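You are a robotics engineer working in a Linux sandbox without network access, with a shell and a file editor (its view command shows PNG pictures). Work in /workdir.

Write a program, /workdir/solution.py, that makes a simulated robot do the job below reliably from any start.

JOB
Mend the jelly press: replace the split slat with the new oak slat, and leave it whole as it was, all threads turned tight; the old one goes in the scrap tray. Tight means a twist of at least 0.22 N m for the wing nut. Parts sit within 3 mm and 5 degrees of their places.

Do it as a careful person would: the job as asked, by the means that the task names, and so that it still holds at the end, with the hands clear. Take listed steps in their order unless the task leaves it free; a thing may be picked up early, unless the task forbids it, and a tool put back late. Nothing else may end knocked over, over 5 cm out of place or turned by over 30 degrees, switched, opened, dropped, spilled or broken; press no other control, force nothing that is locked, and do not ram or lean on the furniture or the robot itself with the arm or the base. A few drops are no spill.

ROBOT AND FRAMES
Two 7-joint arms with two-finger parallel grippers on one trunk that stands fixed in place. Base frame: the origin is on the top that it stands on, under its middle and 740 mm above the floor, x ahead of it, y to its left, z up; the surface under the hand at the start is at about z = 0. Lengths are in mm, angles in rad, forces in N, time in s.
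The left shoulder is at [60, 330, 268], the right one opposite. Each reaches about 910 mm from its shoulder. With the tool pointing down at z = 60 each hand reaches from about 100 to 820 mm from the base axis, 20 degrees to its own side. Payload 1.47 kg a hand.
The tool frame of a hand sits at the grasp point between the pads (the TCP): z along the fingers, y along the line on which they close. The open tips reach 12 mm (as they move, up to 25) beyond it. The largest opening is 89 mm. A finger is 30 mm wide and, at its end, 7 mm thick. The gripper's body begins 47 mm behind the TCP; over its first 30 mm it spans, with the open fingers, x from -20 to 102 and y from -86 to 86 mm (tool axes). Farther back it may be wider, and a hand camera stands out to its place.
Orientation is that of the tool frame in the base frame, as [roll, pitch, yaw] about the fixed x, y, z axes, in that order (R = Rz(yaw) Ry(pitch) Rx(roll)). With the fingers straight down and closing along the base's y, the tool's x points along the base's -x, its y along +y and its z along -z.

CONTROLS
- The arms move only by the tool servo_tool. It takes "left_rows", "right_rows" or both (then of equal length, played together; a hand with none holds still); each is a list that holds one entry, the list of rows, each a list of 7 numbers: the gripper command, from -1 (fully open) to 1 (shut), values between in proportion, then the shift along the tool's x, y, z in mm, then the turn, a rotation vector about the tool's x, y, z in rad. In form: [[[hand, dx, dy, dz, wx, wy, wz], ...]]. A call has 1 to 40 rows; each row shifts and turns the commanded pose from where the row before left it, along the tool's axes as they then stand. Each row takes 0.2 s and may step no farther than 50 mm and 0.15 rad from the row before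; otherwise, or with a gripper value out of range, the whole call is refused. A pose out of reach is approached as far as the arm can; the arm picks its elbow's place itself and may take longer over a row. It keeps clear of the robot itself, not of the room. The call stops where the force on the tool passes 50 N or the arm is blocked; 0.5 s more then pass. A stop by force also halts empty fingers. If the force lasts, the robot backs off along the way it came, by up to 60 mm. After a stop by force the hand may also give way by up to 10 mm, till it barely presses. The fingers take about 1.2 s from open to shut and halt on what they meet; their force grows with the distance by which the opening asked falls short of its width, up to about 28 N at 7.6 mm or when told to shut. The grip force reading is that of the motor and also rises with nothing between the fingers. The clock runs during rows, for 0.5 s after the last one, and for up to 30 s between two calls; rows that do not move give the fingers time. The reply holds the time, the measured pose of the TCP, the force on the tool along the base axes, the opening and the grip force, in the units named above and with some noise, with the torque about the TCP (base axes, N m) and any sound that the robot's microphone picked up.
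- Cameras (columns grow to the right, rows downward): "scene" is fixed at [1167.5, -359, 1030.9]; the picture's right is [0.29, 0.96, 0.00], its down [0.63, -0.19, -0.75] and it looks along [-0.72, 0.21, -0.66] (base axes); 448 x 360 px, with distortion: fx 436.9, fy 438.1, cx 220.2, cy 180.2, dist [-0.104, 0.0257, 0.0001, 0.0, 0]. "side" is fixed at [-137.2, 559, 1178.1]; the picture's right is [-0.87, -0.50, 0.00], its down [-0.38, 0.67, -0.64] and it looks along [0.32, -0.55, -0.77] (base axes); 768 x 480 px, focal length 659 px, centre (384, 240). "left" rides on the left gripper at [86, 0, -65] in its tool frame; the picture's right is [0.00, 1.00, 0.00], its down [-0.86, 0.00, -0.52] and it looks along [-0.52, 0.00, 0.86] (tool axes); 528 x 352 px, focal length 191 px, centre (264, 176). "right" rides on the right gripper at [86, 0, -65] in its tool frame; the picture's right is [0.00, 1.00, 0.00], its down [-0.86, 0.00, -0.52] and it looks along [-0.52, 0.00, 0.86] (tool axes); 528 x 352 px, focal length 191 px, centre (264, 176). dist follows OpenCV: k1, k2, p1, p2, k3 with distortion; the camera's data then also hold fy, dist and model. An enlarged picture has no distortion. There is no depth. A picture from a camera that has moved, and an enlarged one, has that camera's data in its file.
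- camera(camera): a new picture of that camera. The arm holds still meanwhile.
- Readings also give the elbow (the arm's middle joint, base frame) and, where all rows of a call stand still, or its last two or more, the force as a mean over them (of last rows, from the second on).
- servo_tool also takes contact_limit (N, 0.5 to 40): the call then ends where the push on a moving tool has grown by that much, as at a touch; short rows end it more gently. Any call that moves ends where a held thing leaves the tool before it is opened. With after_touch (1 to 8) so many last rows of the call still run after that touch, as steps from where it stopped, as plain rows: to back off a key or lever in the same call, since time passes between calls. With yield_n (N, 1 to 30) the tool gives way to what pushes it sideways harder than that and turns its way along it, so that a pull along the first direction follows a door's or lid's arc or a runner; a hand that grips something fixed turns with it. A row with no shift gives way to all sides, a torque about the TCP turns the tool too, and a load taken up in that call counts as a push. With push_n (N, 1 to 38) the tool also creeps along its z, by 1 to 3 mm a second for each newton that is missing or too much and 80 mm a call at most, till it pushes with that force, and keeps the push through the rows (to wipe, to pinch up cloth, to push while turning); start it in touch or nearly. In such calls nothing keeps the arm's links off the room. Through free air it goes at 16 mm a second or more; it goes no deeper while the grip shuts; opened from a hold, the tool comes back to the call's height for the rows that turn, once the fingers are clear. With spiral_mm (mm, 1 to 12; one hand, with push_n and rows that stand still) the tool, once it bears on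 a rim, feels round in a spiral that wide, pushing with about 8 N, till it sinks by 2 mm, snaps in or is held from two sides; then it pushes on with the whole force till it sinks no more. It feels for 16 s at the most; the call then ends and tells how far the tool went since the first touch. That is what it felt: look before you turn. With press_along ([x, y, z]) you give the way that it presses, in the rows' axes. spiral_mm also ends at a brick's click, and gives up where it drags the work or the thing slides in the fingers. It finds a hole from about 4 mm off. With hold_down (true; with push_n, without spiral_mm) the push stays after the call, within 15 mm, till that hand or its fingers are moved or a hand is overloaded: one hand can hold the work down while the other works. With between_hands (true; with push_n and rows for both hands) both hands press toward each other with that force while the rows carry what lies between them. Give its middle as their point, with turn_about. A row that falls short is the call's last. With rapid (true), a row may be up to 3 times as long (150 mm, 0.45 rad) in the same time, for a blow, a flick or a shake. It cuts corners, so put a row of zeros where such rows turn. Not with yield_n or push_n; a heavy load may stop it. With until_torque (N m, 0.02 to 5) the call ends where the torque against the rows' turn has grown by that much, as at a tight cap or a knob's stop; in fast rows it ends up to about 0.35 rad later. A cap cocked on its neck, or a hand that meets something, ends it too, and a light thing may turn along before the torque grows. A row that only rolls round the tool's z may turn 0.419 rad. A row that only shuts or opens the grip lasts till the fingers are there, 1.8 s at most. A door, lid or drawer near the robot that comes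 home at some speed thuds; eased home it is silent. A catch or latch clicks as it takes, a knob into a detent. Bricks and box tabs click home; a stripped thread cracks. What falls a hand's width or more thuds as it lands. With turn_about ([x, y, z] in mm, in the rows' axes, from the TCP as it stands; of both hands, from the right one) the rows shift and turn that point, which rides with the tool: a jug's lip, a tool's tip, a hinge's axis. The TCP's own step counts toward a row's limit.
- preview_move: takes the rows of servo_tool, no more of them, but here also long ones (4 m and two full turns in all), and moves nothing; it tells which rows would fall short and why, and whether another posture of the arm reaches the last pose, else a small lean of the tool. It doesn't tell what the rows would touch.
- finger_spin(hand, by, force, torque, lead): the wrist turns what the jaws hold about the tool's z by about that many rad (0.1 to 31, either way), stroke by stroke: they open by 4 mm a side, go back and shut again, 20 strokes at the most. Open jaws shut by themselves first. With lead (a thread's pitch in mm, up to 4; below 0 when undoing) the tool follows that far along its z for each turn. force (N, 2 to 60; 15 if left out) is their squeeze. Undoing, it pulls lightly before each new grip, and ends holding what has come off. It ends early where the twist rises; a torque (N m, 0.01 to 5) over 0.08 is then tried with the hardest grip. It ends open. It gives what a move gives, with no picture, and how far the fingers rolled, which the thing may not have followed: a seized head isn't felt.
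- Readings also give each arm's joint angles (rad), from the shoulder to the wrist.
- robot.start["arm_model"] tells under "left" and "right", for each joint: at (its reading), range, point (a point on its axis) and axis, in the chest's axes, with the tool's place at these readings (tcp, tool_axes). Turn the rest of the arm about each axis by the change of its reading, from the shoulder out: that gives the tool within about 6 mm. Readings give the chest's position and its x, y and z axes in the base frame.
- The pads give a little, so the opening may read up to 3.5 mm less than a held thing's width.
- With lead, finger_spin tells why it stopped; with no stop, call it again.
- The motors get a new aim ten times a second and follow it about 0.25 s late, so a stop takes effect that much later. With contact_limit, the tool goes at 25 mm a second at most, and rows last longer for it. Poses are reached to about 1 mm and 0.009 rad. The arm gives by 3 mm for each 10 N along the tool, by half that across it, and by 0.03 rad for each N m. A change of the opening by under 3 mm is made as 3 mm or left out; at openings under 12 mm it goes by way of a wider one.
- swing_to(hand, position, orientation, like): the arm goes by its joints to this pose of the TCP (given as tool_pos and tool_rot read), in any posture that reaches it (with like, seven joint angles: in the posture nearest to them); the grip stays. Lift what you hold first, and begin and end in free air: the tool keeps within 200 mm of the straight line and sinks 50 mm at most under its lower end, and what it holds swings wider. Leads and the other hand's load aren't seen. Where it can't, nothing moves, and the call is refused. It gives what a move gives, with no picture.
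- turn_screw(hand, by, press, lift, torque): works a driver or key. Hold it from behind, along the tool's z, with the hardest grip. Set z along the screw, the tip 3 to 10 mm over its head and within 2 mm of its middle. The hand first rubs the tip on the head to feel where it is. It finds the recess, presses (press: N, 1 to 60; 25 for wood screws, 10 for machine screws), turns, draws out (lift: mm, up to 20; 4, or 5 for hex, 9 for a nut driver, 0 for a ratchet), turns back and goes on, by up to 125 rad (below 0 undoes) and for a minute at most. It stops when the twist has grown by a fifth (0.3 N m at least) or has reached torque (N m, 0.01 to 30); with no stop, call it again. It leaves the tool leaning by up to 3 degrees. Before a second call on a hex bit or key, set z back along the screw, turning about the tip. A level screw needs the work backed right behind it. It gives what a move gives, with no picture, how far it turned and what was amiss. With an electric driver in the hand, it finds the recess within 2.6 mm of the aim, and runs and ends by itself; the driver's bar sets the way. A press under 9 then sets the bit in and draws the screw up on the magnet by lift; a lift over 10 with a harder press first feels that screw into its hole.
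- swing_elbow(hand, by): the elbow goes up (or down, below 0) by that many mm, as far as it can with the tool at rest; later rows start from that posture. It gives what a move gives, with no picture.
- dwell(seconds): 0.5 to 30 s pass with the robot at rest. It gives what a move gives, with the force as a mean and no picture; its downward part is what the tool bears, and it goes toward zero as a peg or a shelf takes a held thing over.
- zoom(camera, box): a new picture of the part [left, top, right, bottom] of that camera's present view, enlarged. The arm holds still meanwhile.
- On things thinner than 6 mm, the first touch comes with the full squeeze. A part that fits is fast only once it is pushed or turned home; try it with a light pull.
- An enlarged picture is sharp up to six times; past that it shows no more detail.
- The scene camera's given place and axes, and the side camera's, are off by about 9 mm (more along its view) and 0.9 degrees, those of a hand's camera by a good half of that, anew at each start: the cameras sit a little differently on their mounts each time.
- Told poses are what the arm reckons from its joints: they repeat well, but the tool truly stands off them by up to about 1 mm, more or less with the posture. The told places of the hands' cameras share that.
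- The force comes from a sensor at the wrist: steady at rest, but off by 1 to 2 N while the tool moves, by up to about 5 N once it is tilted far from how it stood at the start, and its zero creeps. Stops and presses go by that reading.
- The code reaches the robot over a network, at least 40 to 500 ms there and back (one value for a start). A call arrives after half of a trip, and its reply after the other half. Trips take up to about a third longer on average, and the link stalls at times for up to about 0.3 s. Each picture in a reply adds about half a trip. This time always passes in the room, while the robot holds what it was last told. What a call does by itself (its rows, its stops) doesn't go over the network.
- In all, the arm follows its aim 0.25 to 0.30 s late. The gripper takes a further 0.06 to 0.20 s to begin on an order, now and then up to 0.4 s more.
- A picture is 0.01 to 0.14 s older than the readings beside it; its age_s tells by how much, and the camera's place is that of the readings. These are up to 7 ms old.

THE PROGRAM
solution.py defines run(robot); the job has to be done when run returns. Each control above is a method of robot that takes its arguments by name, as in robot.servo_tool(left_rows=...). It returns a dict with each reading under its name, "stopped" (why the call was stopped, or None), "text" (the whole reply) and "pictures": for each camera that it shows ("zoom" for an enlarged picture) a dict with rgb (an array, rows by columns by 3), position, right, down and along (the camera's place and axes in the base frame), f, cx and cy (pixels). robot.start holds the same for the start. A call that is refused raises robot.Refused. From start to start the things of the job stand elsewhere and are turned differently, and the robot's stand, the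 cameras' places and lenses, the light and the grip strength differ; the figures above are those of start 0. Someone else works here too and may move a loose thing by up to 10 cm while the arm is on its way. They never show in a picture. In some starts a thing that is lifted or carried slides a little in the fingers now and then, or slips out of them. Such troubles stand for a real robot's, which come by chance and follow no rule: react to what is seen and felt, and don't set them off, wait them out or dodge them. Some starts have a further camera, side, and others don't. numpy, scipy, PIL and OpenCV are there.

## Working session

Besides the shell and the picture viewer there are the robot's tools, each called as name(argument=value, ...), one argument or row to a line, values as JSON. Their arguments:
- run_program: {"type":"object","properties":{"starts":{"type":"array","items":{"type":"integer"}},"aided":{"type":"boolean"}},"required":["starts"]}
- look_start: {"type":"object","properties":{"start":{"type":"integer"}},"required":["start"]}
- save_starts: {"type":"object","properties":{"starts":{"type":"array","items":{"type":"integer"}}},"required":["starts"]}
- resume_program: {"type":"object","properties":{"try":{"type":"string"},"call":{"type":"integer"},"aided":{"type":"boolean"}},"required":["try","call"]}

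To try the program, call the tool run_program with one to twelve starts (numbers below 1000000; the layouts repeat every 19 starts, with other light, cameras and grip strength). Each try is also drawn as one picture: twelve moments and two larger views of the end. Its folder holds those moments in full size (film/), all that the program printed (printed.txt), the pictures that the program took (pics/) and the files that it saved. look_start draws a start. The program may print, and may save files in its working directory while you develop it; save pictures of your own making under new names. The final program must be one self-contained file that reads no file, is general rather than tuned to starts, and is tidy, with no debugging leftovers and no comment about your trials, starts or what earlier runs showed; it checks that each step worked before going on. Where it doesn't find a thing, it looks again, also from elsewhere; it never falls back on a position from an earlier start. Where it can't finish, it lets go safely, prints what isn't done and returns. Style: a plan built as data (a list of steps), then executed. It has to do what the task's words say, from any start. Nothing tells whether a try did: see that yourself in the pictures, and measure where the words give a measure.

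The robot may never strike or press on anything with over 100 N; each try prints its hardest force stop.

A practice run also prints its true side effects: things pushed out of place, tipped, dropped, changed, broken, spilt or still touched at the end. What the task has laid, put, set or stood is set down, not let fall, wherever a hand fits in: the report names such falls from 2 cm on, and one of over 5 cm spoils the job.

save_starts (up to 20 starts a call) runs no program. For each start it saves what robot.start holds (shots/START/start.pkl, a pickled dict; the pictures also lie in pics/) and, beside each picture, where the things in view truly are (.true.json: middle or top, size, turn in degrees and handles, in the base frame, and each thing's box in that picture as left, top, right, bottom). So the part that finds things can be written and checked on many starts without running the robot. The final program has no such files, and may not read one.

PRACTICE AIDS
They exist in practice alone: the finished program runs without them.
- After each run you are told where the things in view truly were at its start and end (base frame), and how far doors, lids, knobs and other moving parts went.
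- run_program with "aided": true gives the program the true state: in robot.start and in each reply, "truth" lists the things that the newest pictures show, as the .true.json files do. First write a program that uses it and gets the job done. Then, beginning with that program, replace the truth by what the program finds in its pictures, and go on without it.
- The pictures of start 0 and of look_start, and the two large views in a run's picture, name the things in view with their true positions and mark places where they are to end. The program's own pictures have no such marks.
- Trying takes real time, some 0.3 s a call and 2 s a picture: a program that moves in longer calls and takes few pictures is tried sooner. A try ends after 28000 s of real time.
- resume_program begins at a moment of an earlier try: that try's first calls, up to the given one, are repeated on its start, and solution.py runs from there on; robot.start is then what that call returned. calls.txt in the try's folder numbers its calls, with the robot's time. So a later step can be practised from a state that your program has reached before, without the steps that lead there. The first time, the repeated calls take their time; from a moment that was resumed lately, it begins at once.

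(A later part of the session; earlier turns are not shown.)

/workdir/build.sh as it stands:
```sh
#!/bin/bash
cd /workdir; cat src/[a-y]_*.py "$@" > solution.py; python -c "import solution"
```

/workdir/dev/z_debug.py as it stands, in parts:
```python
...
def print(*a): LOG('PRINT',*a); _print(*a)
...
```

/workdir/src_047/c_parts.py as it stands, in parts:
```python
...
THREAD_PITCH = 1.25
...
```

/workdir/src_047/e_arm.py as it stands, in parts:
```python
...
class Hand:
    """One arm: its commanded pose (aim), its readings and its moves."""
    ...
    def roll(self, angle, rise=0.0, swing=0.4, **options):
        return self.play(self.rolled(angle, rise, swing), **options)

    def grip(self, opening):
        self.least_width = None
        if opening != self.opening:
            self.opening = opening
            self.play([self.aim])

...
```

resume_program(
  try="047_start227",
  call=212,
  aided=true,
)

```text
start 227: the program ran to its end; ended at 380 s after 3 calls; force stops 0; side effects: none; picture: runs/049_start227/film.png
truly, at the start (base frame, mm): jelly press base middle [350.0, 89.0, 109.0], turned -111.0 degrees; oak slat middle [296.0, -70.0, 52.0], turned -87.0 degrees; oak slat middle [306.0, 77.0, 68.0], turned -75.0 degrees; oak slat middle [321.0, 53.0, 68.0], turned -39.0 degrees; oak slat middle [347.0, 43.0, 68.0], turned -3.0 degrees; oak slat middle [375.0, 50.0, 68.0], turned 33.0 degrees; oak slat middle [393.0, 72.0, 68.0], turned 69.0 degrees; oak slat middle [395.0, 101.0, 68.0], turned 105.0 degrees; oak slat middle [325.0, 128.0, 68.0], turned -147.0 degrees; cage hoop middle [350.0, 89.0, 104.0], turned -111.0 degrees; filling collar middle [350.0, 89.0, 123.0], turned -111.0 degrees; press yoke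 middle [350.0, 89.0, 183.0], turned -111.0 degrees; wing nut middle [382.0, 170.0, 202.0], turned -111.0 degrees; wing nut middle [318.0, 8.0, 202.0], turned -111.0 degrees; split slat middle [307.0, 106.0, 68.0], turned -111.0 degrees; scrap tray inside top [410.0, -127.0, 16.0], turned -87.0 degrees
truly, at the end (base frame, mm): jelly press base middle [340.0, 89.0, 109.0], turned -118.0 degrees; oak slat middle [296.0, -70.0, 52.0], turned -87.0 degrees; oak slat middle [294.0, 82.0, 68.0], turned -82.0 degrees; oak slat middle [307.0, 57.0, 68.0], turned -46.0 degrees; oak slat middle [332.0, 43.0, 68.0], turned -10.0 degrees; oak slat middle [360.0, 48.0, 68.0], turned 26.0 degrees; oak slat middle [380.0, 67.0, 68.0], turned 62.0 degrees; oak slat middle [385.0, 95.0, 68.0], turned 98.0 degrees; oak slat middle [319.0, 130.0, 68.0], turned -154.0 degrees; cage hoop middle [339.0, 89.0, 104.0], turned -118.0 degrees; filling collar middle [339.0, 88.0, 123.0], turned -118.0 degrees; press yoke middle [339.0, 88.0, 183.0], turned -118.0 degrees; wing nut middle [449.0, -20.0, 23.0], turned 52.0 degrees; wing nut middle [299.0, 12.0, 209.0], turned 45.0 degrees; split slat middle [299.0, 110.0, 68.0], turned -118.0 degrees; scrap tray inside top [410.0, -127.0, 16.0], turned -87.0 degrees
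_z': [198.0, 220.0]}
scene {'name': 'split slat', 'centre': [299.0, 110.0, 68.0], 'size': [22.0, 8.0, 80.0], 'yaw': -118.0, 'tilt': 0, 'foot_top_z': [28.0, 108.0]}
scene {'name': 'scrap tray inside', 'top': [410.0, -127.0, 16.0], 'size': [92.0, 112.0], 'yaw': -87.0}
right {'name': 'jelly press base', 'centre': [340.0, 89.0, 109.0], 'size': [210.0, 144.0, 193.0], 'yaw': -118.0, 'tilt': 0, 'foot_top_z': [12.0, 205.0]}
right {'name': 'oak slat', 'centre': [296.0, -70.0, 52.0], 'size': [22.0, 8.0, 80.0], 'yaw': -87.0, 'tilt': 0, 'foot_top_z': [12.0, 92.0]}
right {'name': 'oak slat', 'centre': [294.0, 82.0, 68.0], 'size': [22.0, 8.0, 80.0], 'yaw': -82.0, 'tilt': 0, 'foot_top_z': [28.0, 108.0]}
right {'name': 'oak slat', 'centre': [307.0, 57.0, 68.0], 'size': [22.0, 8.0, 80.0], 'yaw': -46.0, 'tilt': 0, 'foot_top_z': [28.0, 108.0]}
right {'name': 'oak slat', 'centre': [332.0, 43.0, 68.0], 'size': [22.0, 8.0, 80.0], 'yaw': -10.0, 'tilt': 0, 'foot_top_z': [28.0, 108.0]}
right {'name': 'oak slat', 'centre': [360.0, 48.0, 68.0], 'size': [22.0, 8.0, 80.0], 'yaw': 26.0, 'tilt': 0, 'foot_top_z': [28.0, 108.0]}
right {'name': 'oak slat', 'centre': [380.0, 67.0, 68.0], 'size': [22.0, 8.0, 80.0], 'yaw': 62.0, 'tilt': 0, 'foot_top_z': [28.0, 108.0]}
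right {'name': 'oak slat', 'centre': [385.0, 95.0, 68.0], 'size': [22.0, 8.0, 80.0], 'yaw': 98.0, 'tilt': 0, 'foot_top_z': [28.0, 108.0]}
right {'name': 'oak slat', 'centre': [319.0, 130.0, 68.0], 'size': [22.0, 8.0, 80.0], 'yaw': -154.0, 'tilt': 0, 'foot_top_z': [28.0, 108.0]}
right {'name': 'cage hoop', 'centre': [339.0, 89.0, 104.0], 'size': [114.0, 114.0, 17.0], 'yaw': -118.0, 'tilt': 0, 'foot_top_z': [96.0, 113.0]}
right {'name': 'filling collar', 'centre': [339.0, 88.0, 123.0], 'size': [104.0, 101.0, 35.0], 'yaw': -118.0, 'tilt': 0, 'foot_top_z': [106.0, 141.0]}
right {'name': 'press yoke', 'centre': [339.0, 88.0, 183.0], 'size': [200.0, 80.0, 116.0], 'yaw': -118.0, 'tilt': 0, 'foot_top_z': [125.0, 241.0]}
right {'name': 'wing nut', 'centre': [449.0, -20.0, 23.0], 'size': [38.0, 18.0, 22.0], 'yaw': 52.0, 'tilt': 0, 'foot_top_z': [12.0, 34.0]}
right {'name': 'wing nut', 'centre': [299.0, 12.0, 209.0], 'size': [38.0, 18.0, 22.0], 'yaw': 45.0, 'tilt': 0, 'foot_top_z': [198.0, 220.0]}
right {'name': 'split slat', 'centre': [299.0, 110.0, 68.0], 'size': [22.0, 8.0, 80.0], 'yaw': -118.0, 'tilt': 0, 'foot_top_z': [28.0, 108.0]}
right {'name': 'scrap tray inside', 'top': [410.0, -127.0, 16.0], 'size': [92.0, 112.0], 'yaw': -87.0}
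```

```bash
cd /workdir && head -30 runs/049_start227/printed.txt | cut -c1-300; ls runs/049_start227/pics
```

```text
clock: 378.1
left_tool_pos: [260.1, 519.4, 449.7]
left_tool_rot: [3.141, 0.0, 3.141]
left_wrist_force: [0.2, 0.4, 0.0]
left_ft_torque: [-0.05, 0.04, 0.0]
left_grip_width: 89.0
left_grip_force: 0.1
left_joint angles: [1.091, -1.168, -0.555, 1.806, -0.709, 2.302, -2.812]
left_elbow: [-31.9, 565.9, 424.1]
right_tool_pos: [321.7, 5.6, 329.8]
right_tool_rot: [3.14, -0.004, 0.292]
right_wrist_force: [0.8, -0.4, -0.5]
right_ft_torque: [0.07, 0.12, 0.0]
right_grip_width: 32.0
right_grip_force: 0.0
right_joint angles: [0.457, -0.201, 0.405, 1.946, 0.077, 1.381, 0.55]
right_elbow: [40.9, -315.9, 564.9]
right joints allow a turn about the tool's z of: [3.142, -3.665]
chest position: [-0.1, -0.0, 268.0]
chest axes: [[1.0, 0.0, 0.0], [0.0, 1.0, 0.0], [0.0, 0.0, 1.0]]
head pan, tilt: [0.005, 1.002]
scene {'name': 'jelly press base', 'centre': [340.0, 89.0, 109.0], 'size': [210.0, 144.0, 193.0], 'yaw': -118.0, 'tilt': 0, 'foot_top_z': [12.0, 205.0]}
scene {'name': 'oak slat', 'centre': [296.0, -70.0, 52.0], 'size': [22.0, 8.0, 80.0], 'yaw': -87.0, 'tilt': 0, 'foot_top_z': [12.0, 92.0]}
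scene {'name': 'oak slat', 'centre': [294.0, 82.0, 68.0], 'size': [22.0, 8.0, 80.0], 'yaw': -82.0, 'tilt': 0, 'foot_top_z': [28.0, 108.0]}
scene {'name': 'oak slat', 'centre': [307.0, 57.0, 68.0], 'size': [22.0, 8.0, 80.0], 'yaw': -46.0, 'tilt': 0, 'foot_top_z': [28.0, 108.0]}
scene {'name': 'oak slat', 'centre': [332.0, 43.0, 68.0], 'size': [22.0, 8.0, 80.0], 'yaw': -10.0, 'tilt': 0, 'foot_top_z': [28.0, 108.0]}
scene {'name': 'oak slat', 'centre': [360.0, 48.0, 68.0], 'size': [22.0, 8.0, 80.0], 'yaw': 26.0, 'tilt': 0, 'foot_top_z': [28.0, 108.0]}
scene {'name': 'oak slat', 'centre': [380.0, 67.0, 68.0], 'size': [22.0, 8.0, 80.0], 'yaw': 62.0, 'tilt': 0, 'foot_top_z': [28.0, 108.0]}
scene {'name': 'oak slat', 'centre': [385.0, 95.0, 68.0], 'size': [22.0, 8.0, 80.0], 'yaw': 98.0, 'tilt': 0, 'foot_top_z': [28.0, 108.0]}
scene {'name': 'oak slat', 'centre': [319.0, 130.0, 68.0], 'size': [22.0, 8.0, 80.0], 'yaw': -154.0, 'tilt': 0, 'foot_top_z': [28.0, 108.0]}
251_scene.json
251_scene.png
252_right.json
252_right.png
253_zoom.json
253_zoom.png
```

resume_program(
  try="047_start227",
  call=210,
  aided=true,
)

```text
start 227: the program ran to its end; ended at 377 s after 3 calls; force stops 0; side effects: jp nut1 is still touched; picture: runs/050_start227/film.png
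truly, at the start (base frame, mm): jelly press base middle [350.0, 89.0, 109.0], turned -111.0 degrees; oak slat middle [296.0, -70.0, 52.0], turned -87.0 degrees; oak slat middle [306.0, 77.0, 68.0], turned -75.0 degrees; oak slat middle [321.0, 53.0, 68.0], turned -39.0 degrees; oak slat middle [347.0, 43.0, 68.0], turned -3.0 degrees; oak slat middle [375.0, 50.0, 68.0], turned 33.0 degrees; oak slat middle [393.0, 72.0, 68.0], turned 69.0 degrees; oak slat middle [395.0, 101.0, 68.0], turned 105.0 degrees; oak slat middle [325.0, 128.0, 68.0], turned -147.0 degrees; cage hoop middle [350.0, 89.0, 104.0], turned -111.0 degrees; filling collar middle [350.0, 89.0, 123.0], turned -111.0 degrees; press yoke middle [350.0, 89.0, 183.0], turned -111.0 degrees; wing nut middle [382.0, 170.0, 202.0], turned -111.0 degrees; wing nut middle [318.0, 8.0, 202.0], turned -111.0 degrees; split slat middle [307.0, 106.0, 68.0], turned -111.0 degrees; scrap tray inside top [410.0, -127.0, 16.0], turned -87.0 degrees
truly, at the end (base frame, mm): jelly press base middle [340.0, 89.0, 109.0], turned -118.0 degrees; oak slat middle [296.0, -70.0, 52.0], turned -87.0 degrees; oak slat middle [294.0, 82.0, 68.0], turned -82.0 degrees; oak slat middle [307.0, 56.0, 68.0], turned -46.0 degrees; oak slat middle [332.0, 43.0, 68.0], turned -10.0 degrees; oak slat middle [360.0, 48.0, 68.0], turned 26.0 degrees; oak slat middle [380.0, 67.0, 68.0], turned 62.0 degrees; oak slat middle [385.0, 95.0, 68.0], turned 98.0 degrees; oak slat middle [319.0, 130.0, 68.0], turned -154.0 degrees; cage hoop middle [339.0, 88.0, 104.0], turned -118.0 degrees; filling collar middle [339.0, 88.0, 123.0], turned -118.0 degrees; press yoke middle [339.0, 88.0, 183.0], turned -118.0 degrees; wing nut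 middle [449.0, -21.0, 23.0], turned 52.0 degrees; wing nut middle [299.0, 12.0, 209.0], turned 35.0 degrees; split slat middle [299.0, 110.0, 68.0], turned -118.0 degrees; scrap tray inside top [410.0, -127.0, 16.0], turned -87.0 degrees
_z': [198.0, 220.0]}
scene {'name': 'split slat', 'centre': [299.0, 110.0, 68.0], 'size': [22.0, 8.0, 80.0], 'yaw': -118.0, 'tilt': 0, 'foot_top_z': [28.0, 108.0]}
scene {'name': 'scrap tray inside', 'top': [410.0, -127.0, 16.0], 'size': [92.0, 112.0], 'yaw': -87.0}
right {'name': 'jelly press base', 'centre': [340.0, 89.0, 109.0], 'size': [210.0, 144.0, 193.0], 'yaw': -118.0, 'tilt': 0, 'foot_top_z': [12.0, 205.0]}
right {'name': 'oak slat', 'centre': [296.0, -70.0, 52.0], 'size': [22.0, 8.0, 80.0], 'yaw': -87.0, 'tilt': 0, 'foot_top_z': [12.0, 92.0]}
right {'name': 'oak slat', 'centre': [294.0, 82.0, 68.0], 'size': [22.0, 8.0, 80.0], 'yaw': -82.0, 'tilt': 0, 'foot_top_z': [28.0, 108.0]}
right {'name': 'oak slat', 'centre': [307.0, 56.0, 68.0], 'size': [22.0, 8.0, 80.0], 'yaw': -46.0, 'tilt': 0, 'foot_top_z': [28.0, 108.0]}
right {'name': 'oak slat', 'centre': [332.0, 43.0, 68.0], 'size': [22.0, 8.0, 80.0], 'yaw': -10.0, 'tilt': 0, 'foot_top_z': [28.0, 108.0]}
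right {'name': 'oak slat', 'centre': [360.0, 48.0, 68.0], 'size': [22.0, 8.0, 80.0], 'yaw': 26.0, 'tilt': 0, 'foot_top_z': [28.0, 108.0]}
right {'name': 'oak slat', 'centre': [380.0, 67.0, 68.0], 'size': [22.0, 8.0, 80.0], 'yaw': 62.0, 'tilt': 0, 'foot_top_z': [28.0, 108.0]}
right {'name': 'oak slat', 'centre': [385.0, 95.0, 68.0], 'size': [22.0, 8.0, 80.0], 'yaw': 98.0, 'tilt': 0, 'foot_top_z': [28.0, 108.0]}
right {'name': 'oak slat', 'centre': [319.0, 130.0, 68.0], 'size': [22.0, 8.0, 80.0], 'yaw': -154.0, 'tilt': 0, 'foot_top_z': [28.0, 108.0]}
right {'name': 'cage hoop', 'centre': [339.0, 88.0, 104.0], 'size': [114.0, 114.0, 17.0], 'yaw': -118.0, 'tilt': 0, 'foot_top_z': [96.0, 113.0]}
right {'name': 'filling collar', 'centre': [339.0, 88.0, 123.0], 'size': [104.0, 101.0, 35.0], 'yaw': -118.0, 'tilt': 0, 'foot_top_z': [106.0, 141.0]}
right {'name': 'press yoke', 'centre': [339.0, 88.0, 183.0], 'size': [200.0, 80.0, 116.0], 'yaw': -118.0, 'tilt': 0, 'foot_top_z': [125.0, 241.0]}
right {'name': 'wing nut', 'centre': [449.0, -21.0, 23.0], 'size': [38.0, 18.0, 22.0], 'yaw': 52.0, 'tilt': 0, 'foot_top_z': [12.0, 34.0]}
right {'name': 'wing nut', 'centre': [299.0, 12.0, 209.0], 'size': [38.0, 18.0, 22.0], 'yaw': 35.0, 'tilt': 0, 'foot_top_z': [198.0, 220.0]}
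right {'name': 'split slat', 'centre': [299.0, 110.0, 68.0], 'size': [22.0, 8.0, 80.0], 'yaw': -118.0, 'tilt': 0, 'foot_top_z': [28.0, 108.0]}
right {'name': 'scrap tray inside', 'top': [410.0, -127.0, 16.0], 'size': [92.0, 112.0], 'yaw': -87.0}
```

```bash
cd /workdir && head -26 runs/050_start227/printed.txt | cut -c1-300; ls runs/048_start227 | head; grep -n "nut" runs/048_start227/log.txt | head
```

```text
clock: 375.1
left_tool_pos: [260.1, 519.5, 449.7]
left_tool_rot: [3.141, 0.0, 3.141]
left_wrist_force: [0.2, 0.4, -0.1]
left_ft_torque: [-0.05, 0.03, 0.01]
left_grip_width: 89.0
left_grip_force: 0.1
left_joint angles: [1.091, -1.168, -0.555, 1.806, -0.709, 2.302, -2.812]
left_elbow: [-31.9, 565.9, 424.1]
right_tool_pos: [322.1, 5.6, 228.9]
right_tool_rot: [3.138, -0.002, 0.292]
right_wrist_force: [0.9, -1.0, -0.1]
right_ft_torque: [0.13, 0.07, 0.01]
right_grip_width: 0.0
right_grip_force: 18.8
right_joint angles: [0.466, -0.157, 0.422, 2.194, 0.068, 1.091, 0.562]
right_elbow: [51.9, -309.9, 564.9]
right joints allow a turn about the tool's z of: [2.443, -3.665]
chest position: [-0.1, -0.0, 268.0]
chest axes: [[1.0, 0.0, 0.0], [0.0, 1.0, 0.0], [0.0, 0.0, 1.0]]
head pan, tilt: [0.005, 1.002]
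stopped in row 6 (right hand): the held thing left the tool; the commanded pose is now the measured one
scene {'name': 'jelly press base', 'centre': [340.0, 89.0, 109.0], 'size': [210.0, 144.0, 193.0], 'yaw': -118.0, 'tilt': 0, 'foot_top_z': [12.0, 205.0]}
scene {'name': 'oak slat', 'centre': [296.0, -70.0, 52.0], 'size': [22.0, 8.0, 80.0], 'yaw': -87.0, 'tilt': 0, 'foot_top_z': [12.0, 92.0]}
scene {'name': 'oak slat', 'centre': [294.0, 82.0, 68.0], 'size': [22.0, 8.0, 80.0], 'yaw': -82.0, 'tilt': 0, 'foot_top_z': [28.0, 108.0]}
scene {'name': 'oak slat', 'centre': [307.0, 56.0, 68.0], 'size': [22.0, 8.0, 80.0], 'yaw': -46.0, 'tilt': 0, 'foot_top_z': [28.0, 108.0]}
calls.txt
film
film.png
fit_0007_0.jpg
fit_0007_1.jpg
fit_0009_0.jpg
fit_0011_0.jpg
fit_0013_0.jpg
fit_0015_0.jpg
fit_0015_1.jpg
21:  15       TRUE wing nut (382.0, 170.0, 202.0) -111.0 0
22:  15       TRUE wing nut (318.0, 8.0, 202.0) -111.0 0
33:  23 === STEP 3 take off the first wing nut
38:  28 FIT fit_near first wing nut 0.82/0.68 158 col 0.61 [381.89 169.35 190.96] y-111.54 t0.13 d [-0.15 -0.08  0.02] 0.0s
122: 112 FIT measure_held first wing nut 0.74/0.63 127  [448.63 -21.38  78.23] y-128.35 t1.03 d [-0.03 -0.    1.13] 0.1s
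130: 120 FIT fit_near first wing nut 0.85/0.75 169 col 0.92 [447.56 -22.61  11.82] y-128.38 t0.06 d [-1.81 -2.45 -0.18] 0.0s
131: 120       TRUE wing nut (448.0, -22.0, 23.0) 52.0 0
133: 120 === STEP 4 take off the second wing nut
137: 124 FIT fit_near second wing nut 0.81/0.72 144 col 0.51 [318.23   6.89 190.87] y-111.67 t0.06 d [-0.41 -0.5  -0.19] 0.0s
232: 219 FIT measure_held second wing nut 0.75/0.62 124  [ 261.08 -137.52  112.57] y-113.54 t0.37 d [-0.01 -0.01 -0.13] 0.1s
```

View /workdir/runs/047_start227/film.png

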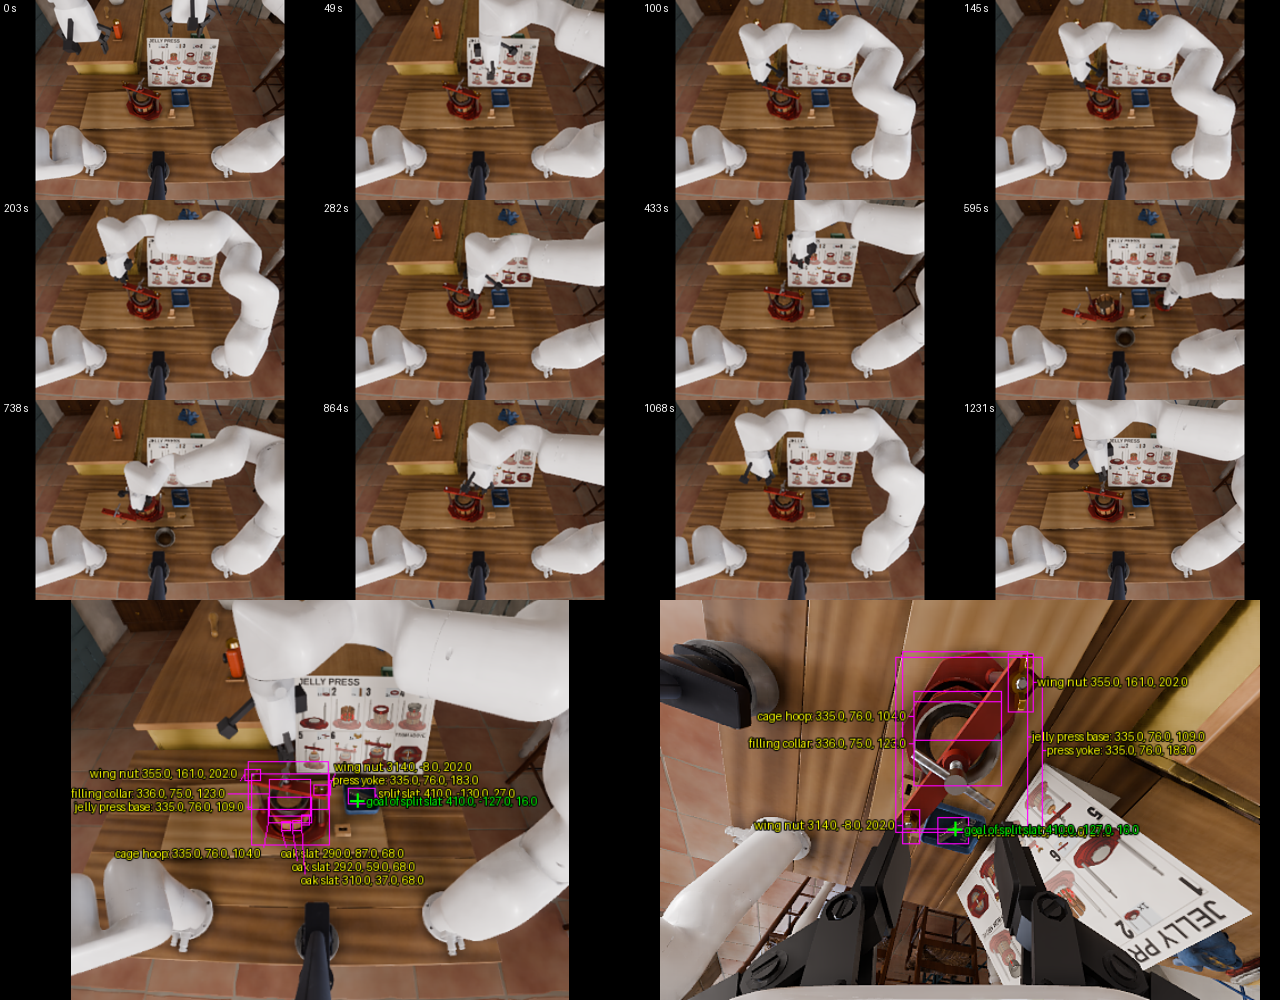

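```bash
cd /workdir && sed -n 133,232p runs/048_start227/log.txt | cut -c1-250; cat dev/z_debug.py
```

```text
 120 === STEP 4 take off the second wing nut
 121    preview every row is in reach
 122    t222 n11 g0.28 [317.3   8.1 262.4] J [ 0.62 -0.18  0.28  2.13  0.05  1.18 -0.33] F [0.7, 0.0, 0.0] Tz 0.0 w 32.3   
 123    t222 n1 g0.28 [317.5   8.  262.4] J [ 0.62 -0.18  0.28  2.13  0.06  1.18 -0.33] F [0.9, -0.2, 0.0] Tz 0.0 w 32.3   
 124 FIT fit_near second wing nut 0.81/0.72 144 col 0.51 [318.23   6.89 190.87] y-111.67 t0.06 d [-0.41 -0.5  -0.19] 0.0s
 125    t224 n1 g-0.03 [317.5   8.  262.4] J [ 0.62 -0.18  0.28  2.13  0.06  1.18 -0.32] F [0.8, -0.1, -0.2] Tz 0.0 w 46.1   
 126    t227 n8 g-0.03 [317.4   8.4 262.9] J [ 0.32 -0.2   0.56  2.12  0.11  1.19  2.79] F [0.6, 0.3, -0.1] Tz 0.01 w 46.4   
 127    t228 n1 g-0.03 [317.1   7.4 242.6] J [ 0.32 -0.19  0.56  2.17  0.11  1.14  2.78] F [0.8, 0.2, -0.1] Tz 0.01 w 46.1   
 128    t229 n1 g-0.03 [317.4   7.1 242.1] J [ 0.32 -0.19  0.56  2.17  0.11  1.13  2.78] F [0.6, 0.1, -0.3] Tz 0.01 w 46.4   
 129    t230 n1 g-0.03 [318.5   7.3 243.1] J [ 0.32 -0.19  0.56  2.17  0.12  1.13  2.77] F [1.1, 0.1, -0.1] Tz 0.01 w 46.1   
 130    t232 n9 g-0.03 [318.3   6.6 218.9] J [ 0.32 -0.17  0.57  2.23  0.11  1.06  2.77] F [0.5, 0.4, -0.4] Tz 0.0 w 46.1 {'contact_limit': 5}  
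 131    t234 n1 g1.00 [318.2   6.7 219.1] J [ 0.32 -0.17  0.57  2.23  0.11  1.06  2.77] F [-0.2, 0.5, -0.2] Tz 0.0 w 17.3   
 132    t237 n8 g1.00 [318.8   8.2 219.6] J [ 0.56 -0.15  0.34  2.22  0.06  1.06 -0.33] F [3.0, 3.5, 0.0] Tz -0.02 w 17.3   
 133    t239 n1 g-0.03 [318.8   8.2 219.6] J [ 0.56 -0.15  0.34  2.22  0.06  1.06 -0.33] F [0.6, 0.0, 0.0] Tz 0.0 w 46.1   
 134    t241 n8 g-0.03 [317.8   7.  219.9] J [ 0.3  -0.17  0.59  2.22  0.11  1.06  2.77] F [0.6, 0.0, -0.3] Tz 0.0 w 46.1   
 135    t242 n1 g-0.03 [317.9   6.8 219.6] J [ 0.3  -0.17  0.59  2.22  0.11  1.06  2.77] F [0.6, -0.1, -0.3] Tz 0.01 w 46.1   
 136    t244 n1 g1.00 [318.1   6.8 219.6] J [ 0.3  -0.17  0.59  2.22  0.11  1.06  2.77] F [1.3, -0.2, -0.2] Tz 0.01 w 17.3   
 137    t246 n8 g1.00 [318.9   8.  220.4] J [ 0.55 -0.15  0.36  2.21  0.06  1.06 -0.33] F [1.6, 2.9, -0.3] Tz -0.03 w 17.3   
 138    t248 n1 g-0.03 [318.6   6.8 219.7] J [ 0.54 -0.15  0.36  2.22  0.06  1.06 -0.33] F [0.9, -0.1, -0.2] Tz 0.01 w 46.1   
 139    t250 n8 g-0.03 [318.1   6.7 220.1] J [ 0.28 -0.17  0.6   2.22  0.11  1.07  2.77] F [0.6, -0.5, -0.6] Tz 0.01 w 46.1   
 140    t251 n1 g-0.03 [318.1   6.7 220. ] J [ 0.28 -0.17  0.6   2.22  0.11  1.07  2.77] F [0.6, -0.1, -0.2] Tz 0.0 w 46.1   
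 141    t253 n1 g1.00 [318.4   6.9 219.8] J [ 0.28 -0.17  0.6   2.21  0.11  1.07  2.77] F [-1.2, 0.4, 0.1] Tz 0.02 w 17.3   
 142    t256 n8 g1.00 [318.7   8.3 220.6] J [ 0.53 -0.15  0.37  2.21  0.06  1.06 -0.33] F [1.2, 3.5, 0.1] Tz -0.03 w 17.3   
 143    t257 n1 g-0.03 [318.7   7.  221.7] J [ 0.53 -0.15  0.37  2.21  0.07  1.07 -0.34] F [0.8, 0.0, -0.2] Tz 0.0 w 46.1   
 144    t260 n8 g-0.03 [319.    6.3 221.2] J [ 0.27 -0.17  0.61  2.22  0.12  1.07  2.77] F [0.5, -0.1, -0.2] Tz 0.01 w 46.1   
 145    t261 n1 g-0.03 [318.9   6.5 221.2] J [ 0.27 -0.17  0.61  2.21  0.12  1.07  2.77] F [0.4, -0.2, -0.3] Tz 0.0 w 46.1   
 146    t262 n1 g1.00 [318.4   7.  221.2] J [ 0.27 -0.17  0.61  2.22  0.12  1.07  2.77] F [0.9, 0.2, -0.4] Tz 0.02 w 17.3   
 147    t265 n8 g1.00 [318.6   7.6 221.8] J [ 0.52 -0.15  0.38  2.21  0.07  1.07 -0.34] F [1.0, 2.5, -0.4] Tz -0.02 w 17.3   
 148    t266 n1 g-0.03 [318.6   6.5 222.3] J [ 0.52 -0.15  0.38  2.21  0.07  1.07 -0.34] F [1.2, 0.2, -0.5] Tz 0.0 w 46.1   
 149    t269 n8 g-0.03 [318.8   6.9 222.1] J [ 0.26 -0.18  0.63  2.21  0.12  1.07  2.77] F [0.9, -0.3, -0.1] Tz 0.01 w 46.1   
 150    t270 n1 g-0.03 [318.9   6.9 221.9] J [ 0.26 -0.18  0.63  2.21  0.12  1.07  2.76] F [0.8, -0.2, -0.4] Tz 0.0 w 46.1   
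 151    t272 n1 g1.00 [318.3   7.1 221.9] J [ 0.26 -0.18  0.63  2.21  0.12  1.07  2.76] F [0.3, 0.0, -0.3] Tz 0.01 w 17.3   
 152    t274 n8 g1.00 [318.5   7.3 222.6] J [ 0.52 -0.15  0.38  2.21  0.07  1.06 -0.34] F [1.4, 3.0, -0.4] Tz -0.03 w 17.3   
 153    t276 n1 g-0.03 [318.6   6.5 222.5] J [ 0.51 -0.16  0.38  2.22  0.07  1.06 -0.34] F [0.7, 0.0, -0.3] Tz 0.01 w 46.1   
 154    t278 n8 g-0.03 [318.5   7.4 222.7] J [ 0.32 -0.17  0.57  2.21  0.1   1.07  2.78] F [0.7, 0.1, 0.0] Tz 0.0 w 46.1   
 155    t279 n1 g-0.03 [318.4   7.2 222.4] J [ 0.32 -0.17  0.57  2.21  0.1   1.07  2.78] F [0.4, 0.0, -0.5] Tz 0.0 w 46.1   
 156    t282 n1 g1.00 [318.4   7.3 222.3] J [ 0.32 -0.17  0.57  2.21  0.1   1.07  2.78] F [0.0, 0.2, -0.3] Tz 0.0 w 17.3   
 157    t284 n8 g1.00 [318.5   7.5 223. ] J [ 0.56 -0.15  0.34  2.21  0.06  1.07 -0.33] F [1.4, 3.1, -0.2] Tz -0.03 w 17.3   
 158    t286 n1 g-0.03 [318.6   6.3 224.1] J [ 0.56 -0.16  0.34  2.21  0.06  1.07 -0.33] F [0.6, 0.0, -0.9] Tz 0.0 w 46.1   
 159    t288 n8 g-0.03 [317.8   7.  223.1] J [ 0.29 -0.18  0.6   2.21  0.12  1.07  2.77] F [0.6, 0.0, -0.8] Tz 0.01 w 46.1   
 160    t289 n1 g-0.03 [317.8   7.2 223.2] J [ 0.29 -0.18  0.59  2.21  0.12  1.07  2.77] F [0.6, -0.1, -0.6] Tz 0.01 w 46.1   
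 161    t291 n1 g1.00 [318.4   7.  223. ] J [ 0.29 -0.18  0.59  2.21  0.12  1.07  2.77] F [-1.0, -0.2, -0.6] Tz 0.01 w 17.3   
 162    t294 n8 g1.00 [318.6   7.3 223.7] J [ 0.54 -0.15  0.36  2.21  0.06  1.08 -0.33] F [0.9, 0.5, -0.6] Tz 0.03 w 17.3   
 163    t297 n1 g-0.03 [317.8   7.1 224.4] J [ 0.54 -0.15  0.36  2.21  0.06  1.07 -0.33] F [0.5, -0.2, -0.6] Tz 0.0 w 46.1   
 164    t299 n8 g-0.03 [317.8   7.3 224.4] J [ 0.27 -0.18  0.61  2.21  0.11  1.08  2.77] F [0.3, -0.1, -0.6] Tz 0.0 w 46.1   
 165    t300 n1 g-0.03 [317.8   7.3 224.2] J [ 0.27 -0.18  0.61  2.21  0.11  1.08  2.77] F [0.4, -0.3, -0.5] Tz 0.0 w 46.1   
 166    t301 n1 g-0.03 [319.    7.3 223.3] J [ 0.27 -0.17  0.61  2.21  0.11  1.08  2.78] F [0.3, -0.2, -0.4] Tz 0.0 w 46.1   
 167    t303 n1 g1.00 [318.6   7.4 223.3] J [ 0.27 -0.17  0.61  2.21  0.11  1.08  2.78] F [-1.3, 0.9, -0.2] Tz 0.0 w 17.3   
 168    t306 n8 g1.00 [318.5   7.1 223.9] J [ 0.53 -0.15  0.37  2.21  0.07  1.08 -0.33] F [0.5, 0.6, -0.6] Tz 0.02 w 17.3   
 169    t308 n1 g-0.03 [318.7   6.5 224.4] J [ 0.53 -0.15  0.37  2.21  0.07  1.08 -0.33] F [0.3, 0.0, -0.7] Tz 0.0 w 46.1   
 170    t311 n8 g-0.03 [318.    6.8 224.6] J [ 0.26 -0.18  0.62  2.21  0.13  1.08  2.77] F [0.3, -0.2, -0.6] Tz 0.0 w 46.1   
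 171    t312 n1 g-0.03 [318.2   6.6 224.5] J [ 0.26 -0.18  0.62  2.21  0.13  1.08  2.76] F [0.5, -0.1, -0.7] Tz 0.0 w 46.1   
 172    t313 n1 g1.00 [318.2   6.5 224.4] J [ 0.26 -0.18  0.62  2.21  0.13  1.08  2.76] F [0.6, -0.3, -0.6] Tz 0.0 w 17.3   
 173    t316 n8 g1.00 [318.8   7.7 225. ] J [ 0.52 -0.15  0.38  2.21  0.07  1.07 -0.34] F [1.1, 2.8, -0.4] Tz -0.02 w 17.3   
 174    t318 n1 g-0.03 [318.5   6.6 225.1] J [ 0.52 -0.16  0.38  2.21  0.07  1.08 -0.34] F [0.4, -0.1, -0.2] Tz 0.0 w 46.1   
 175    t320 n8 g-0.03 [319.3   7.2 225.6] J [ 0.31 -0.17  0.57  2.2   0.11  1.08  2.78] F [0.3, -0.1, -0.2] Tz 0.0 w 46.1   
 176    t321 n1 g-0.03 [319.2   7.1 225.4] J [ 0.31 -0.17  0.57  2.2   0.11  1.08  2.77] F [0.0, -0.1, -0.5] Tz 0.0 w 46.1   
 177    t322 n1 g-0.03 [318.2   5.9 225.3] J [ 0.31 -0.18  0.57  2.21  0.11  1.08  2.77] F [0.1, -0.3, -0.3] Tz 0.0 w 46.1   
 178    t323 n1 g-0.03 [318.1   7.3 224.3] J [ 0.31 -0.17  0.58  2.21  0.1   1.08  2.79] F [0.6, -0.2, -0.2] Tz 0.0 w 46.1   
 179    t324 n1 g1.00 [318.3   7.2 224.3] J [ 0.31 -0.17  0.58  2.21  0.1   1.08  2.79] F [1.4, -0.3, -0.5] Tz 0.01 w 17.3   
 180    t327 n8 g1.00 [318.5   7.6 224.9] J [ 0.55 -0.15  0.35  2.2   0.05  1.08 -0.32] F [0.7, 0.2, 0.0] Tz 0.0 w 17.3   
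 181    t328 n4 g1.00 [318.5   7.6 224.9] J [ 0.55 -0.15  0.35  2.2   0.05  1.08 -0.32] F [0.3, -0.2, -0.3] Tz 0.03 w 17.3 {'contact_limit': 3} stopped in row 3 (right hand): the force on the tool changed by as much as was asked; the  
 182    t329 n1 g1.00 [318.6   7.5 225. ] J [ 0.55 -0.15  0.35  2.2   0.06  1.08 -0.33] F [2.9, 2.4, -1.7] Tz -0.03 w 17.3   
 183    t331 n1 g-0.03 [318.6   7.5 224.9] J [ 0.55 -0.15  0.35  2.2   0.06  1.08 -0.33] F [0.5, -0.2, -0.1] Tz 0.0 w 46.1   
 184    t334 n8 g-0.03 [317.8   7.  224.9] J [ 0.29 -0.17  0.6   2.21  0.11  1.08  2.78] F [0.7, -0.7, 0.0] Tz 0.0 w 46.1   
 185    t335 n1 g-0.03 [317.6   6.7 225.6] J [ 0.29 -0.18  0.59  2.21  0.11  1.09  2.78] F [0.5, -0.3, -0.5] Tz 0.0 w 46.1   
 186    t336 n1 g1.00 [318.    6.6 225.6] J [ 0.29 -0.18  0.59  2.21  0.11  1.09  2.78] F [1.9, -0.9, -0.1] Tz 0.0 w 17.3   
 187    t339 n8 g1.00 [318.8   8.1 226. ] J [ 0.54 -0.15  0.36  2.2   0.06  1.09 -0.33] F [3.2, 2.9, -0.2] Tz -0.03 w 17.3   
 188    t340 n4 g1.00 [318.8   8.1 226.1] J [ 0.54 -0.15  0.36  2.2   0.06  1.08 -0.34] F [1.8, 2.3, -0.4] Tz -0.01 w 17.3 {'contact_limit': 3} stopped in row 3 (right hand): the force on the tool changed by as much as was asked; the  
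 189    t341 n1 g1.00 [318.7   7.9 226.1] J [ 0.54 -0.15  0.36  2.21  0.06  1.08 -0.33] F [4.2, 5.2, 0.0] Tz 0.04 w 17.3   
 190    t343 n1 g-0.03 [318.7   7.9 226. ] J [ 0.54 -0.15  0.36  2.21  0.06  1.08 -0.33] F [0.5, -0.3, 0.1] Tz 0.01 w 46.1   
 191    t346 n8 g-0.03 [317.2   5.5 225.6] J [ 0.27 -0.18  0.61  2.2   0.12  1.09  2.78] F [0.7, -0.1, -0.3] Tz 0.0 w 46.1   
 192    t347 n1 g-0.03 [317.2   5.4 225.5] J [ 0.27 -0.18  0.61  2.21  0.12  1.09  2.78] F [0.7, -0.3, -0.4] Tz 0.0 w 46.1   
 193    t348 n1 g-0.03 [318.3   6.4 225.6] J [ 0.27 -0.18  0.61  2.2   0.12  1.09  2.77] F [0.5, -0.3, -0.1] Tz 0.0 w 46.1   
 194    t350 n1 g1.00 [318.2   6.4 225.5] J [ 0.27 -0.18  0.61  2.2   0.12  1.09  2.77] F [-0.2, 0.1, -0.3] Tz 0.0 w 17.3   
 195    t352 n8 g1.00 [318.8   7.5 226.2] J [ 0.53 -0.15  0.37  2.21  0.07  1.08 -0.33] F [4.6, 5.4, -0.1] Tz -0.01 w 17.3   
 196    t353 n4 g1.00 [318.8   7.5 226.2] J [ 0.53 -0.16  0.37  2.21  0.07  1.08 -0.33] F [1.2, 2.6, -0.1] Tz -0.01 w 17.3 {'contact_limit': 3} stopped in row 2 (right hand): the force on the tool changed by as much as was asked; the  
 197    t354 n1 g1.00 [318.8   7.6 226.2] J [ 0.53 -0.15  0.37  2.2   0.06  1.08 -0.33] F [3.7, 5.6, -0.3] Tz 0.03 w 17.3   
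 198    t356 n1 g-0.03 [318.8   7.6 226.2] J [ 0.53 -0.15  0.37  2.2   0.06  1.08 -0.33] F [0.2, -0.3, -0.4] Tz 0.0 w 46.1   
 199    t359 n8 g-0.03 [317.4   5.9 226.4] J [ 0.26 -0.18  0.62  2.2   0.12  1.09  2.78] F [1.0, 0.1, -0.5] Tz 0.0 w 46.1   
 200    t360 n1 g-0.03 [317.5   5.8 226.4] J [ 0.26 -0.18  0.62  2.2   0.12  1.09  2.78] F [0.4, 0.0, -0.5] Tz 0.0 w 46.1   
 201    t361 n1 g-0.03 [317.5   6.9 226.4] J [ 0.26 -0.18  0.62  2.2   0.11  1.09  2.78] F [0.4, -0.3, -0.4] Tz 0.0 w 46.1   
 202    t363 n1 g1.00 [318.2   6.2 226.4] J [ 0.26 -0.18  0.62  2.2   0.12  1.09  2.77] F [1.7, -0.2, 0.0] Tz 0.01 w 17.3   
 203    t365 n8 g1.00 [318.2   7.9 227.7] J [ 0.52 -0.15  0.38  2.2   0.07  1.09 -0.33] F [3.3, 2.6, -0.4] Tz 0.0 w 17.3   
 204    t367 n4 g1.00 [318.5   7.8 228.2] J [ 0.52 -0.15  0.38  2.2   0.07  1.09 -0.33] F [1.5, 2.0, -0.3] Tz 0.0 w 17.3 {'contact_limit': 3} stopped in row 4 (right hand): the force on the tool changed by as much as was asked; the  
 205    t368 n1 g1.00 [318.3   7.6 228.1] J [ 0.52 -0.16  0.38  2.2   0.06  1.09 -0.33] F [3.9, 5.0, -1.1] Tz 0.0 w 17.3   
 206    t370 n1 g-0.03 [318.4   7.7 227.9] J [ 0.52 -0.15  0.38  2.2   0.06  1.09 -0.33] F [0.5, -0.7, -0.4] Tz 0.0 w 46.1   
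 207    t372 n8 g-0.03 [318.4   5.7 227.3] J [ 0.25 -0.18  0.64  2.2   0.12  1.1   2.78] F [0.7, -0.2, -0.1] Tz 0.0 w 46.1   
 208    t373 n1 g-0.03 [318.3   5.6 227.3] J [ 0.25 -0.18  0.64  2.2   0.12  1.1   2.78] F [0.5, -0.3, -0.2] Tz 0.0 w 46.1   
 209    t374 n1 g-0.03 [318.2   6.7 227.3] J [ 0.25 -0.18  0.64  2.2   0.12  1.1   2.78] F [0.5, -0.6, -0.3] Tz 0.0 w 46.1   
 210    t376 n1 g1.00 [318.2   6.7 227.3] J [ 0.25 -0.18  0.64  2.2   0.12  1.1   2.78] F [0.7, -0.4, -0.2] Tz 0.0 w 17.3   
 211    t378 n8 g1.00 [318.1   6.9 228.6] J [ 0.51 -0.16  0.38  2.2   0.07  1.09 -0.34] F [3.5, 2.7, -0.4] Tz 0.01 w 17.3   
 212    t380 n4 g1.00 [318.4   6.7 231.5] J [ 0.51 -0.16  0.38  2.19  0.07  1.1  -0.33] F [1.4, 0.7, -0.6] Tz 0.0 w 17.3 {'contact_limit': 3}  
 213    t381 n2 g1.00 [317.9   6.4 244.3] J [ 0.51 -0.17  0.38  2.16  0.07  1.14 -0.33] F [0.6, -0.5, -0.7] Tz 0.0 w 17.3   
 214    preview every row is in reach
 215    preview every row is in reach
 216    preview every row is in reach
 217    preview every row is in reach
 218    t386 n11 g1.00 [ 261.2 -137.5  140.7] J [ 0.53 -0.57  0.25  2.81  0.17  0.9  -0.56] F [0.6, -0.4, -0.3] Tz 0.01 w 17.3   
 219 FIT measure_held second wing nut 0.75/0.62 124  [ 261.08 -137.52  112.57] y-113.54 t0.37 d [-0.01 -0.01 -0.13] 0.1s


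# ---- development hooks
import time as _time, pickle as _pickle, sys as _sys
np.set_printoptions(precision=2,suppress=True,linewidth=250)
_log=open('log.txt','w'); _N=[0]; _J=[None]
def LOG(*a):
    _log.write('%4d '%_N[0]+' '.join(map(str,a))+'\n'); _log.flush()
def _pp(T): return '%s y%.2f t%.2f'%(T[:3,3],np.degrees(yaw_of(T)),np.degrees(tilt_of(T)))
class _Robot:
    def __init__(s,r): s._r=r; s.start=r.start; s.Refused=r.Refused; s.truth=r.start.get('truth')
    def __getattr__(s,n):
        f=getattr(s._r,n)
        def call(**k):
            _N[0]+=1; r=f(**k)
            if r.get('truth'): s.truth=r['truth']
            if n=='servo_tool' and 'right_rows' in k:
                o={a:b for a,b in k.items() if 'rows' not in a}; rows=k['right_rows'][0]
                extra=[l for l in r['text'].split('\n') if not l.startswith(('stopped','left_','right_','chest','clock','left joints','right joints','head'))]
                LOG('   t%.0f'%r['clock'],'n%d'%len(rows),'g%.2f'%rows[0][0],np.array(r['right_tool_pos']),'J',np.array(r['right_joint angles']),'F',r['right_wrist_force'],'Tz',r['right_ft_torque'][2],'w',r['right_grip_width'],o or '',(r['stopped'] or '')[:90],extra or '')
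            elif n=='preview_move': LOG('   preview',r['text'][:200])
            return r
        return call
def _draw(pictures,shape,pose,others,tag):
    for i,p in enumerate(pictures[:2]):
        im=np.clip(p.rgb,0,255).astype(np.uint8).copy(); idx=p.outline(shape,pose,others,700)
        if len(idx):
            pts,px,nr=p.trace(shape,pose,idx); w=p.edges_near(px,nr,max(.4*p.scale_at(pts.mean(0)),1))[1]
            for q,ww in zip(px,w): cv2.circle(im,tuple(np.round(q*16).astype(int)),12,(0,255,0) if ww else (0,200,255),-1,cv2.LINE_AA,4)
        cv2.putText(im,'%d %s'%(_N[0],tag),(3,15),0,.5,(255,255,0),1)
        cv2.imwrite('fit_%04d_%d.jpg'%(_N[0],i),im[...,::-1])
_best_fit=best_fit
def best_fit(pictures,shape,found,play,step,others=(),colour=None,tries=6):
    t0=_time.time(); f=_best_fit(pictures,shape,found,play,step,others,colour,tries)
    fr=_sys._getframe(1); th=fr.f_locals.get('thing'); tag='%s %s %.2f/%.2f'%(fr.f_code.co_name,th.name if th else '',f.share,f.weakest)
    d=f.pose[:3,3]-th.pose[:3,3] if th and th.local is not None else ''
    if fr.f_code.co_name=='search_fallen':
        for t in _J[0].robot.truth or ():
            if 'centre' in t and t['name'].split()[-1]==th.name.split()[-1] and (t['name']!='oak slat' or t['centre'][2]!=68): LOG('      NOW',t['name'],t['centre'],t['yaw'],t['tilt'])
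        LOG('      mid',moved(f.pose,th.kind.shape.middle))
    LOG('FIT',tag,f.count,'col %.2f'%colour_share(pictures,shape,f.pose,colour,others)[0] if colour and f.count else '',_pp(f.pose),'d',d,'%.1fs'%(_time.time()-t0))
    if f.count: _draw(pictures,shape,f.pose,others,tag)
    return f
import copyreg as _cr, io as _io, base64 as _b64
_KINDS={k:v for k,v in globals().items() if isinstance(v,Kind)}
class _P(_pickle.Pickler):
    def persistent_id(s,o):
        if isinstance(o,_Robot): return 'robot'
        if isinstance(o,Kind): return next(k for k,v in _KINDS.items() if v is o)
        if isinstance(o,type) and o.__name__ in globals() and globals()[o.__name__] is o: return 'C:'+o.__name__
class _U(_pickle.Unpickler):
    def persistent_load(s,p): return s.robot if p=='robot' else globals()[p[2:]] if p[:2]=='C:' else _KINDS[p]
_RESUME=None
_plan=plan
def plan(job):
    _J[0]=job; out=[]; first=0
    if _RESUME:
        u=_U(_io.BytesIO(_b64.b64decode(_RESUME))); u.robot=job.robot; first,n,d,nuts=u.load(); view=job.eyes.view
        job.__dict__.update(d); job.eyes.view=view; job.hand.reply=job.robot.start; _N[0]+=n
    for i,(name,action,*args) in enumerate(_plan(job)):
        def step(*a,i=i,name=name,action=action):
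            LOG('=== STEP',i,name); _STEP[0]=i; _SEED[0]=int(abs(job.robot.start['right_tool_pos'][0])*1000+job.robot.start['pictures']['right']['rgb'].sum()%1000)
            view,r1,r2=job.eyes.view,job.hand.reply,job.idle_hand.reply; job.eyes.view=job.hand.reply=job.idle_hand.reply=None
            with open('state_%02d_call%d.pkl'%(i,_N[0]),'wb') as f: _P(f).dump((i,_N[0],job.__dict__,None))
            job.eyes.view,job.hand.reply,job.idle_hand.reply=view,r1,r2
            action(*a)
            for t in job.robot.truth or ():
                if 'centre' in t and (t['name']!='oak slat' or t['tilt']):
                    key=(t['name'],tuple(t['centre']),t['yaw'],t['tilt'])
                    if key not in _SEEN: _SEEN.add(key); LOG('      TRUE',*key)
        if i>=first: out.append((name,step,*args))
    return out
_SEEN=set()
_run=run
def run(robot):
    r=_Robot(robot)
    if _RESUME:
        a=r.dwell(seconds=0.5); r.start=dict(a); r.start['pictures']=r.camera(camera='right')['pictures']
    try: _run(r)
    except Exception:
        import traceback; LOG(traceback.format_exc()); raise
    LOG('=== END')

_DROPS={}; _SHIFTS={}; _STEP=[None]; _SEED=[0]
_bring=Job.bring
def bring(self,thing,deliver):
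    sh=_SHIFTS.pop(_STEP[0],None)
    if sh:
        th=getattr(self.scene,sh[0]) if sh[0] else thing; rng=np.random.default_rng(_SEED[0]+_STEP[0]); a=rng.uniform(0,6.28)
        th.put(self.scene.grounded(shift(*(sh[1]*np.array([np.cos(a),np.sin(a)])))@th.pose@turn(z=rng.uniform(-.3,.3)))); LOG('INJECT belief shift',th.name,_pp(th.pose))
    return _bring(self,thing,deliver)
Job.bring=bring
_cross=Job.cross
def cross(self,goal):
    h=self.hand
    if self.held and _STEP[0] in _DROPS and span(h.aim,goal)>40:
        fr=_DROPS.pop(_STEP[0]); poses=self.route(goal)
        if fr is None: fr=np.random.default_rng(_SEED[0]+_STEP[0]+_N[0]).uniform(.1,1.)
        k=min(len(poses),max(1,int(round(fr*len(poses))))); rows=h.rows(h.aim,poses[:k+1])[:38]
        rows[-1][0]=rows[-2][0]=-.4; rows.append([-.4]+[0]*6)
        h.reply=self.robot.servo_tool(right_rows=[rows]); h.aim=h.pose; LOG('INJECT drop',self.held.name,_pp(self.held.pose))
        h.play([h.aim])
    return _cross(self,goal)
Job.cross=cross
_print=print
def print(*a): LOG('PRINT',*a); _print(*a)
_swing=Hand.swing
def swing(self,goal):
    LOG('SWING drift %.2f'%self.drift,self.reading('joint angles'),_pp(self.pose)); _swing(self,goal); LOG('   swung',self.reading('joint angles'),_pp(self.pose),self.reply['stopped'],self.reply['clock'])
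Hand.swing=swing
```

```bash
cd /workdir && cat > /tmp/probe2.py <<'EOF'


def run(robot):
    hand = Hand(robot, "right")
    hand.opening = 46.0
    def show(tag):
        r = hand.reply
        print(tag, r["clock"], r["right_tool_pos"], r["right_tool_rot"], "J7", r["right_joint angles"][6], "F", r["right_wrist_force"], "T", r["right_ft_torque"], "w", r["right_grip_width"], r.get("stopped"))
    def truth():
        for t in robot.camera(camera="right").get("truth", []):
            if t["name"] in ("wing nut", "jelly press base"):
                print("    ", t["name"], t["centre"], t["yaw"], t["tilt"])
    show("start"); truth()
    robot.zoom(camera="right", box=[200, 120, 330, 230])
    hand.grip(0); show("squeezed"); truth()
    hand.roll(np.pi, THREAD_PITCH / 2); show("rolled"); truth()
EOF
./build.sh /tmp/probe2.py
```

```text
(no output)
```

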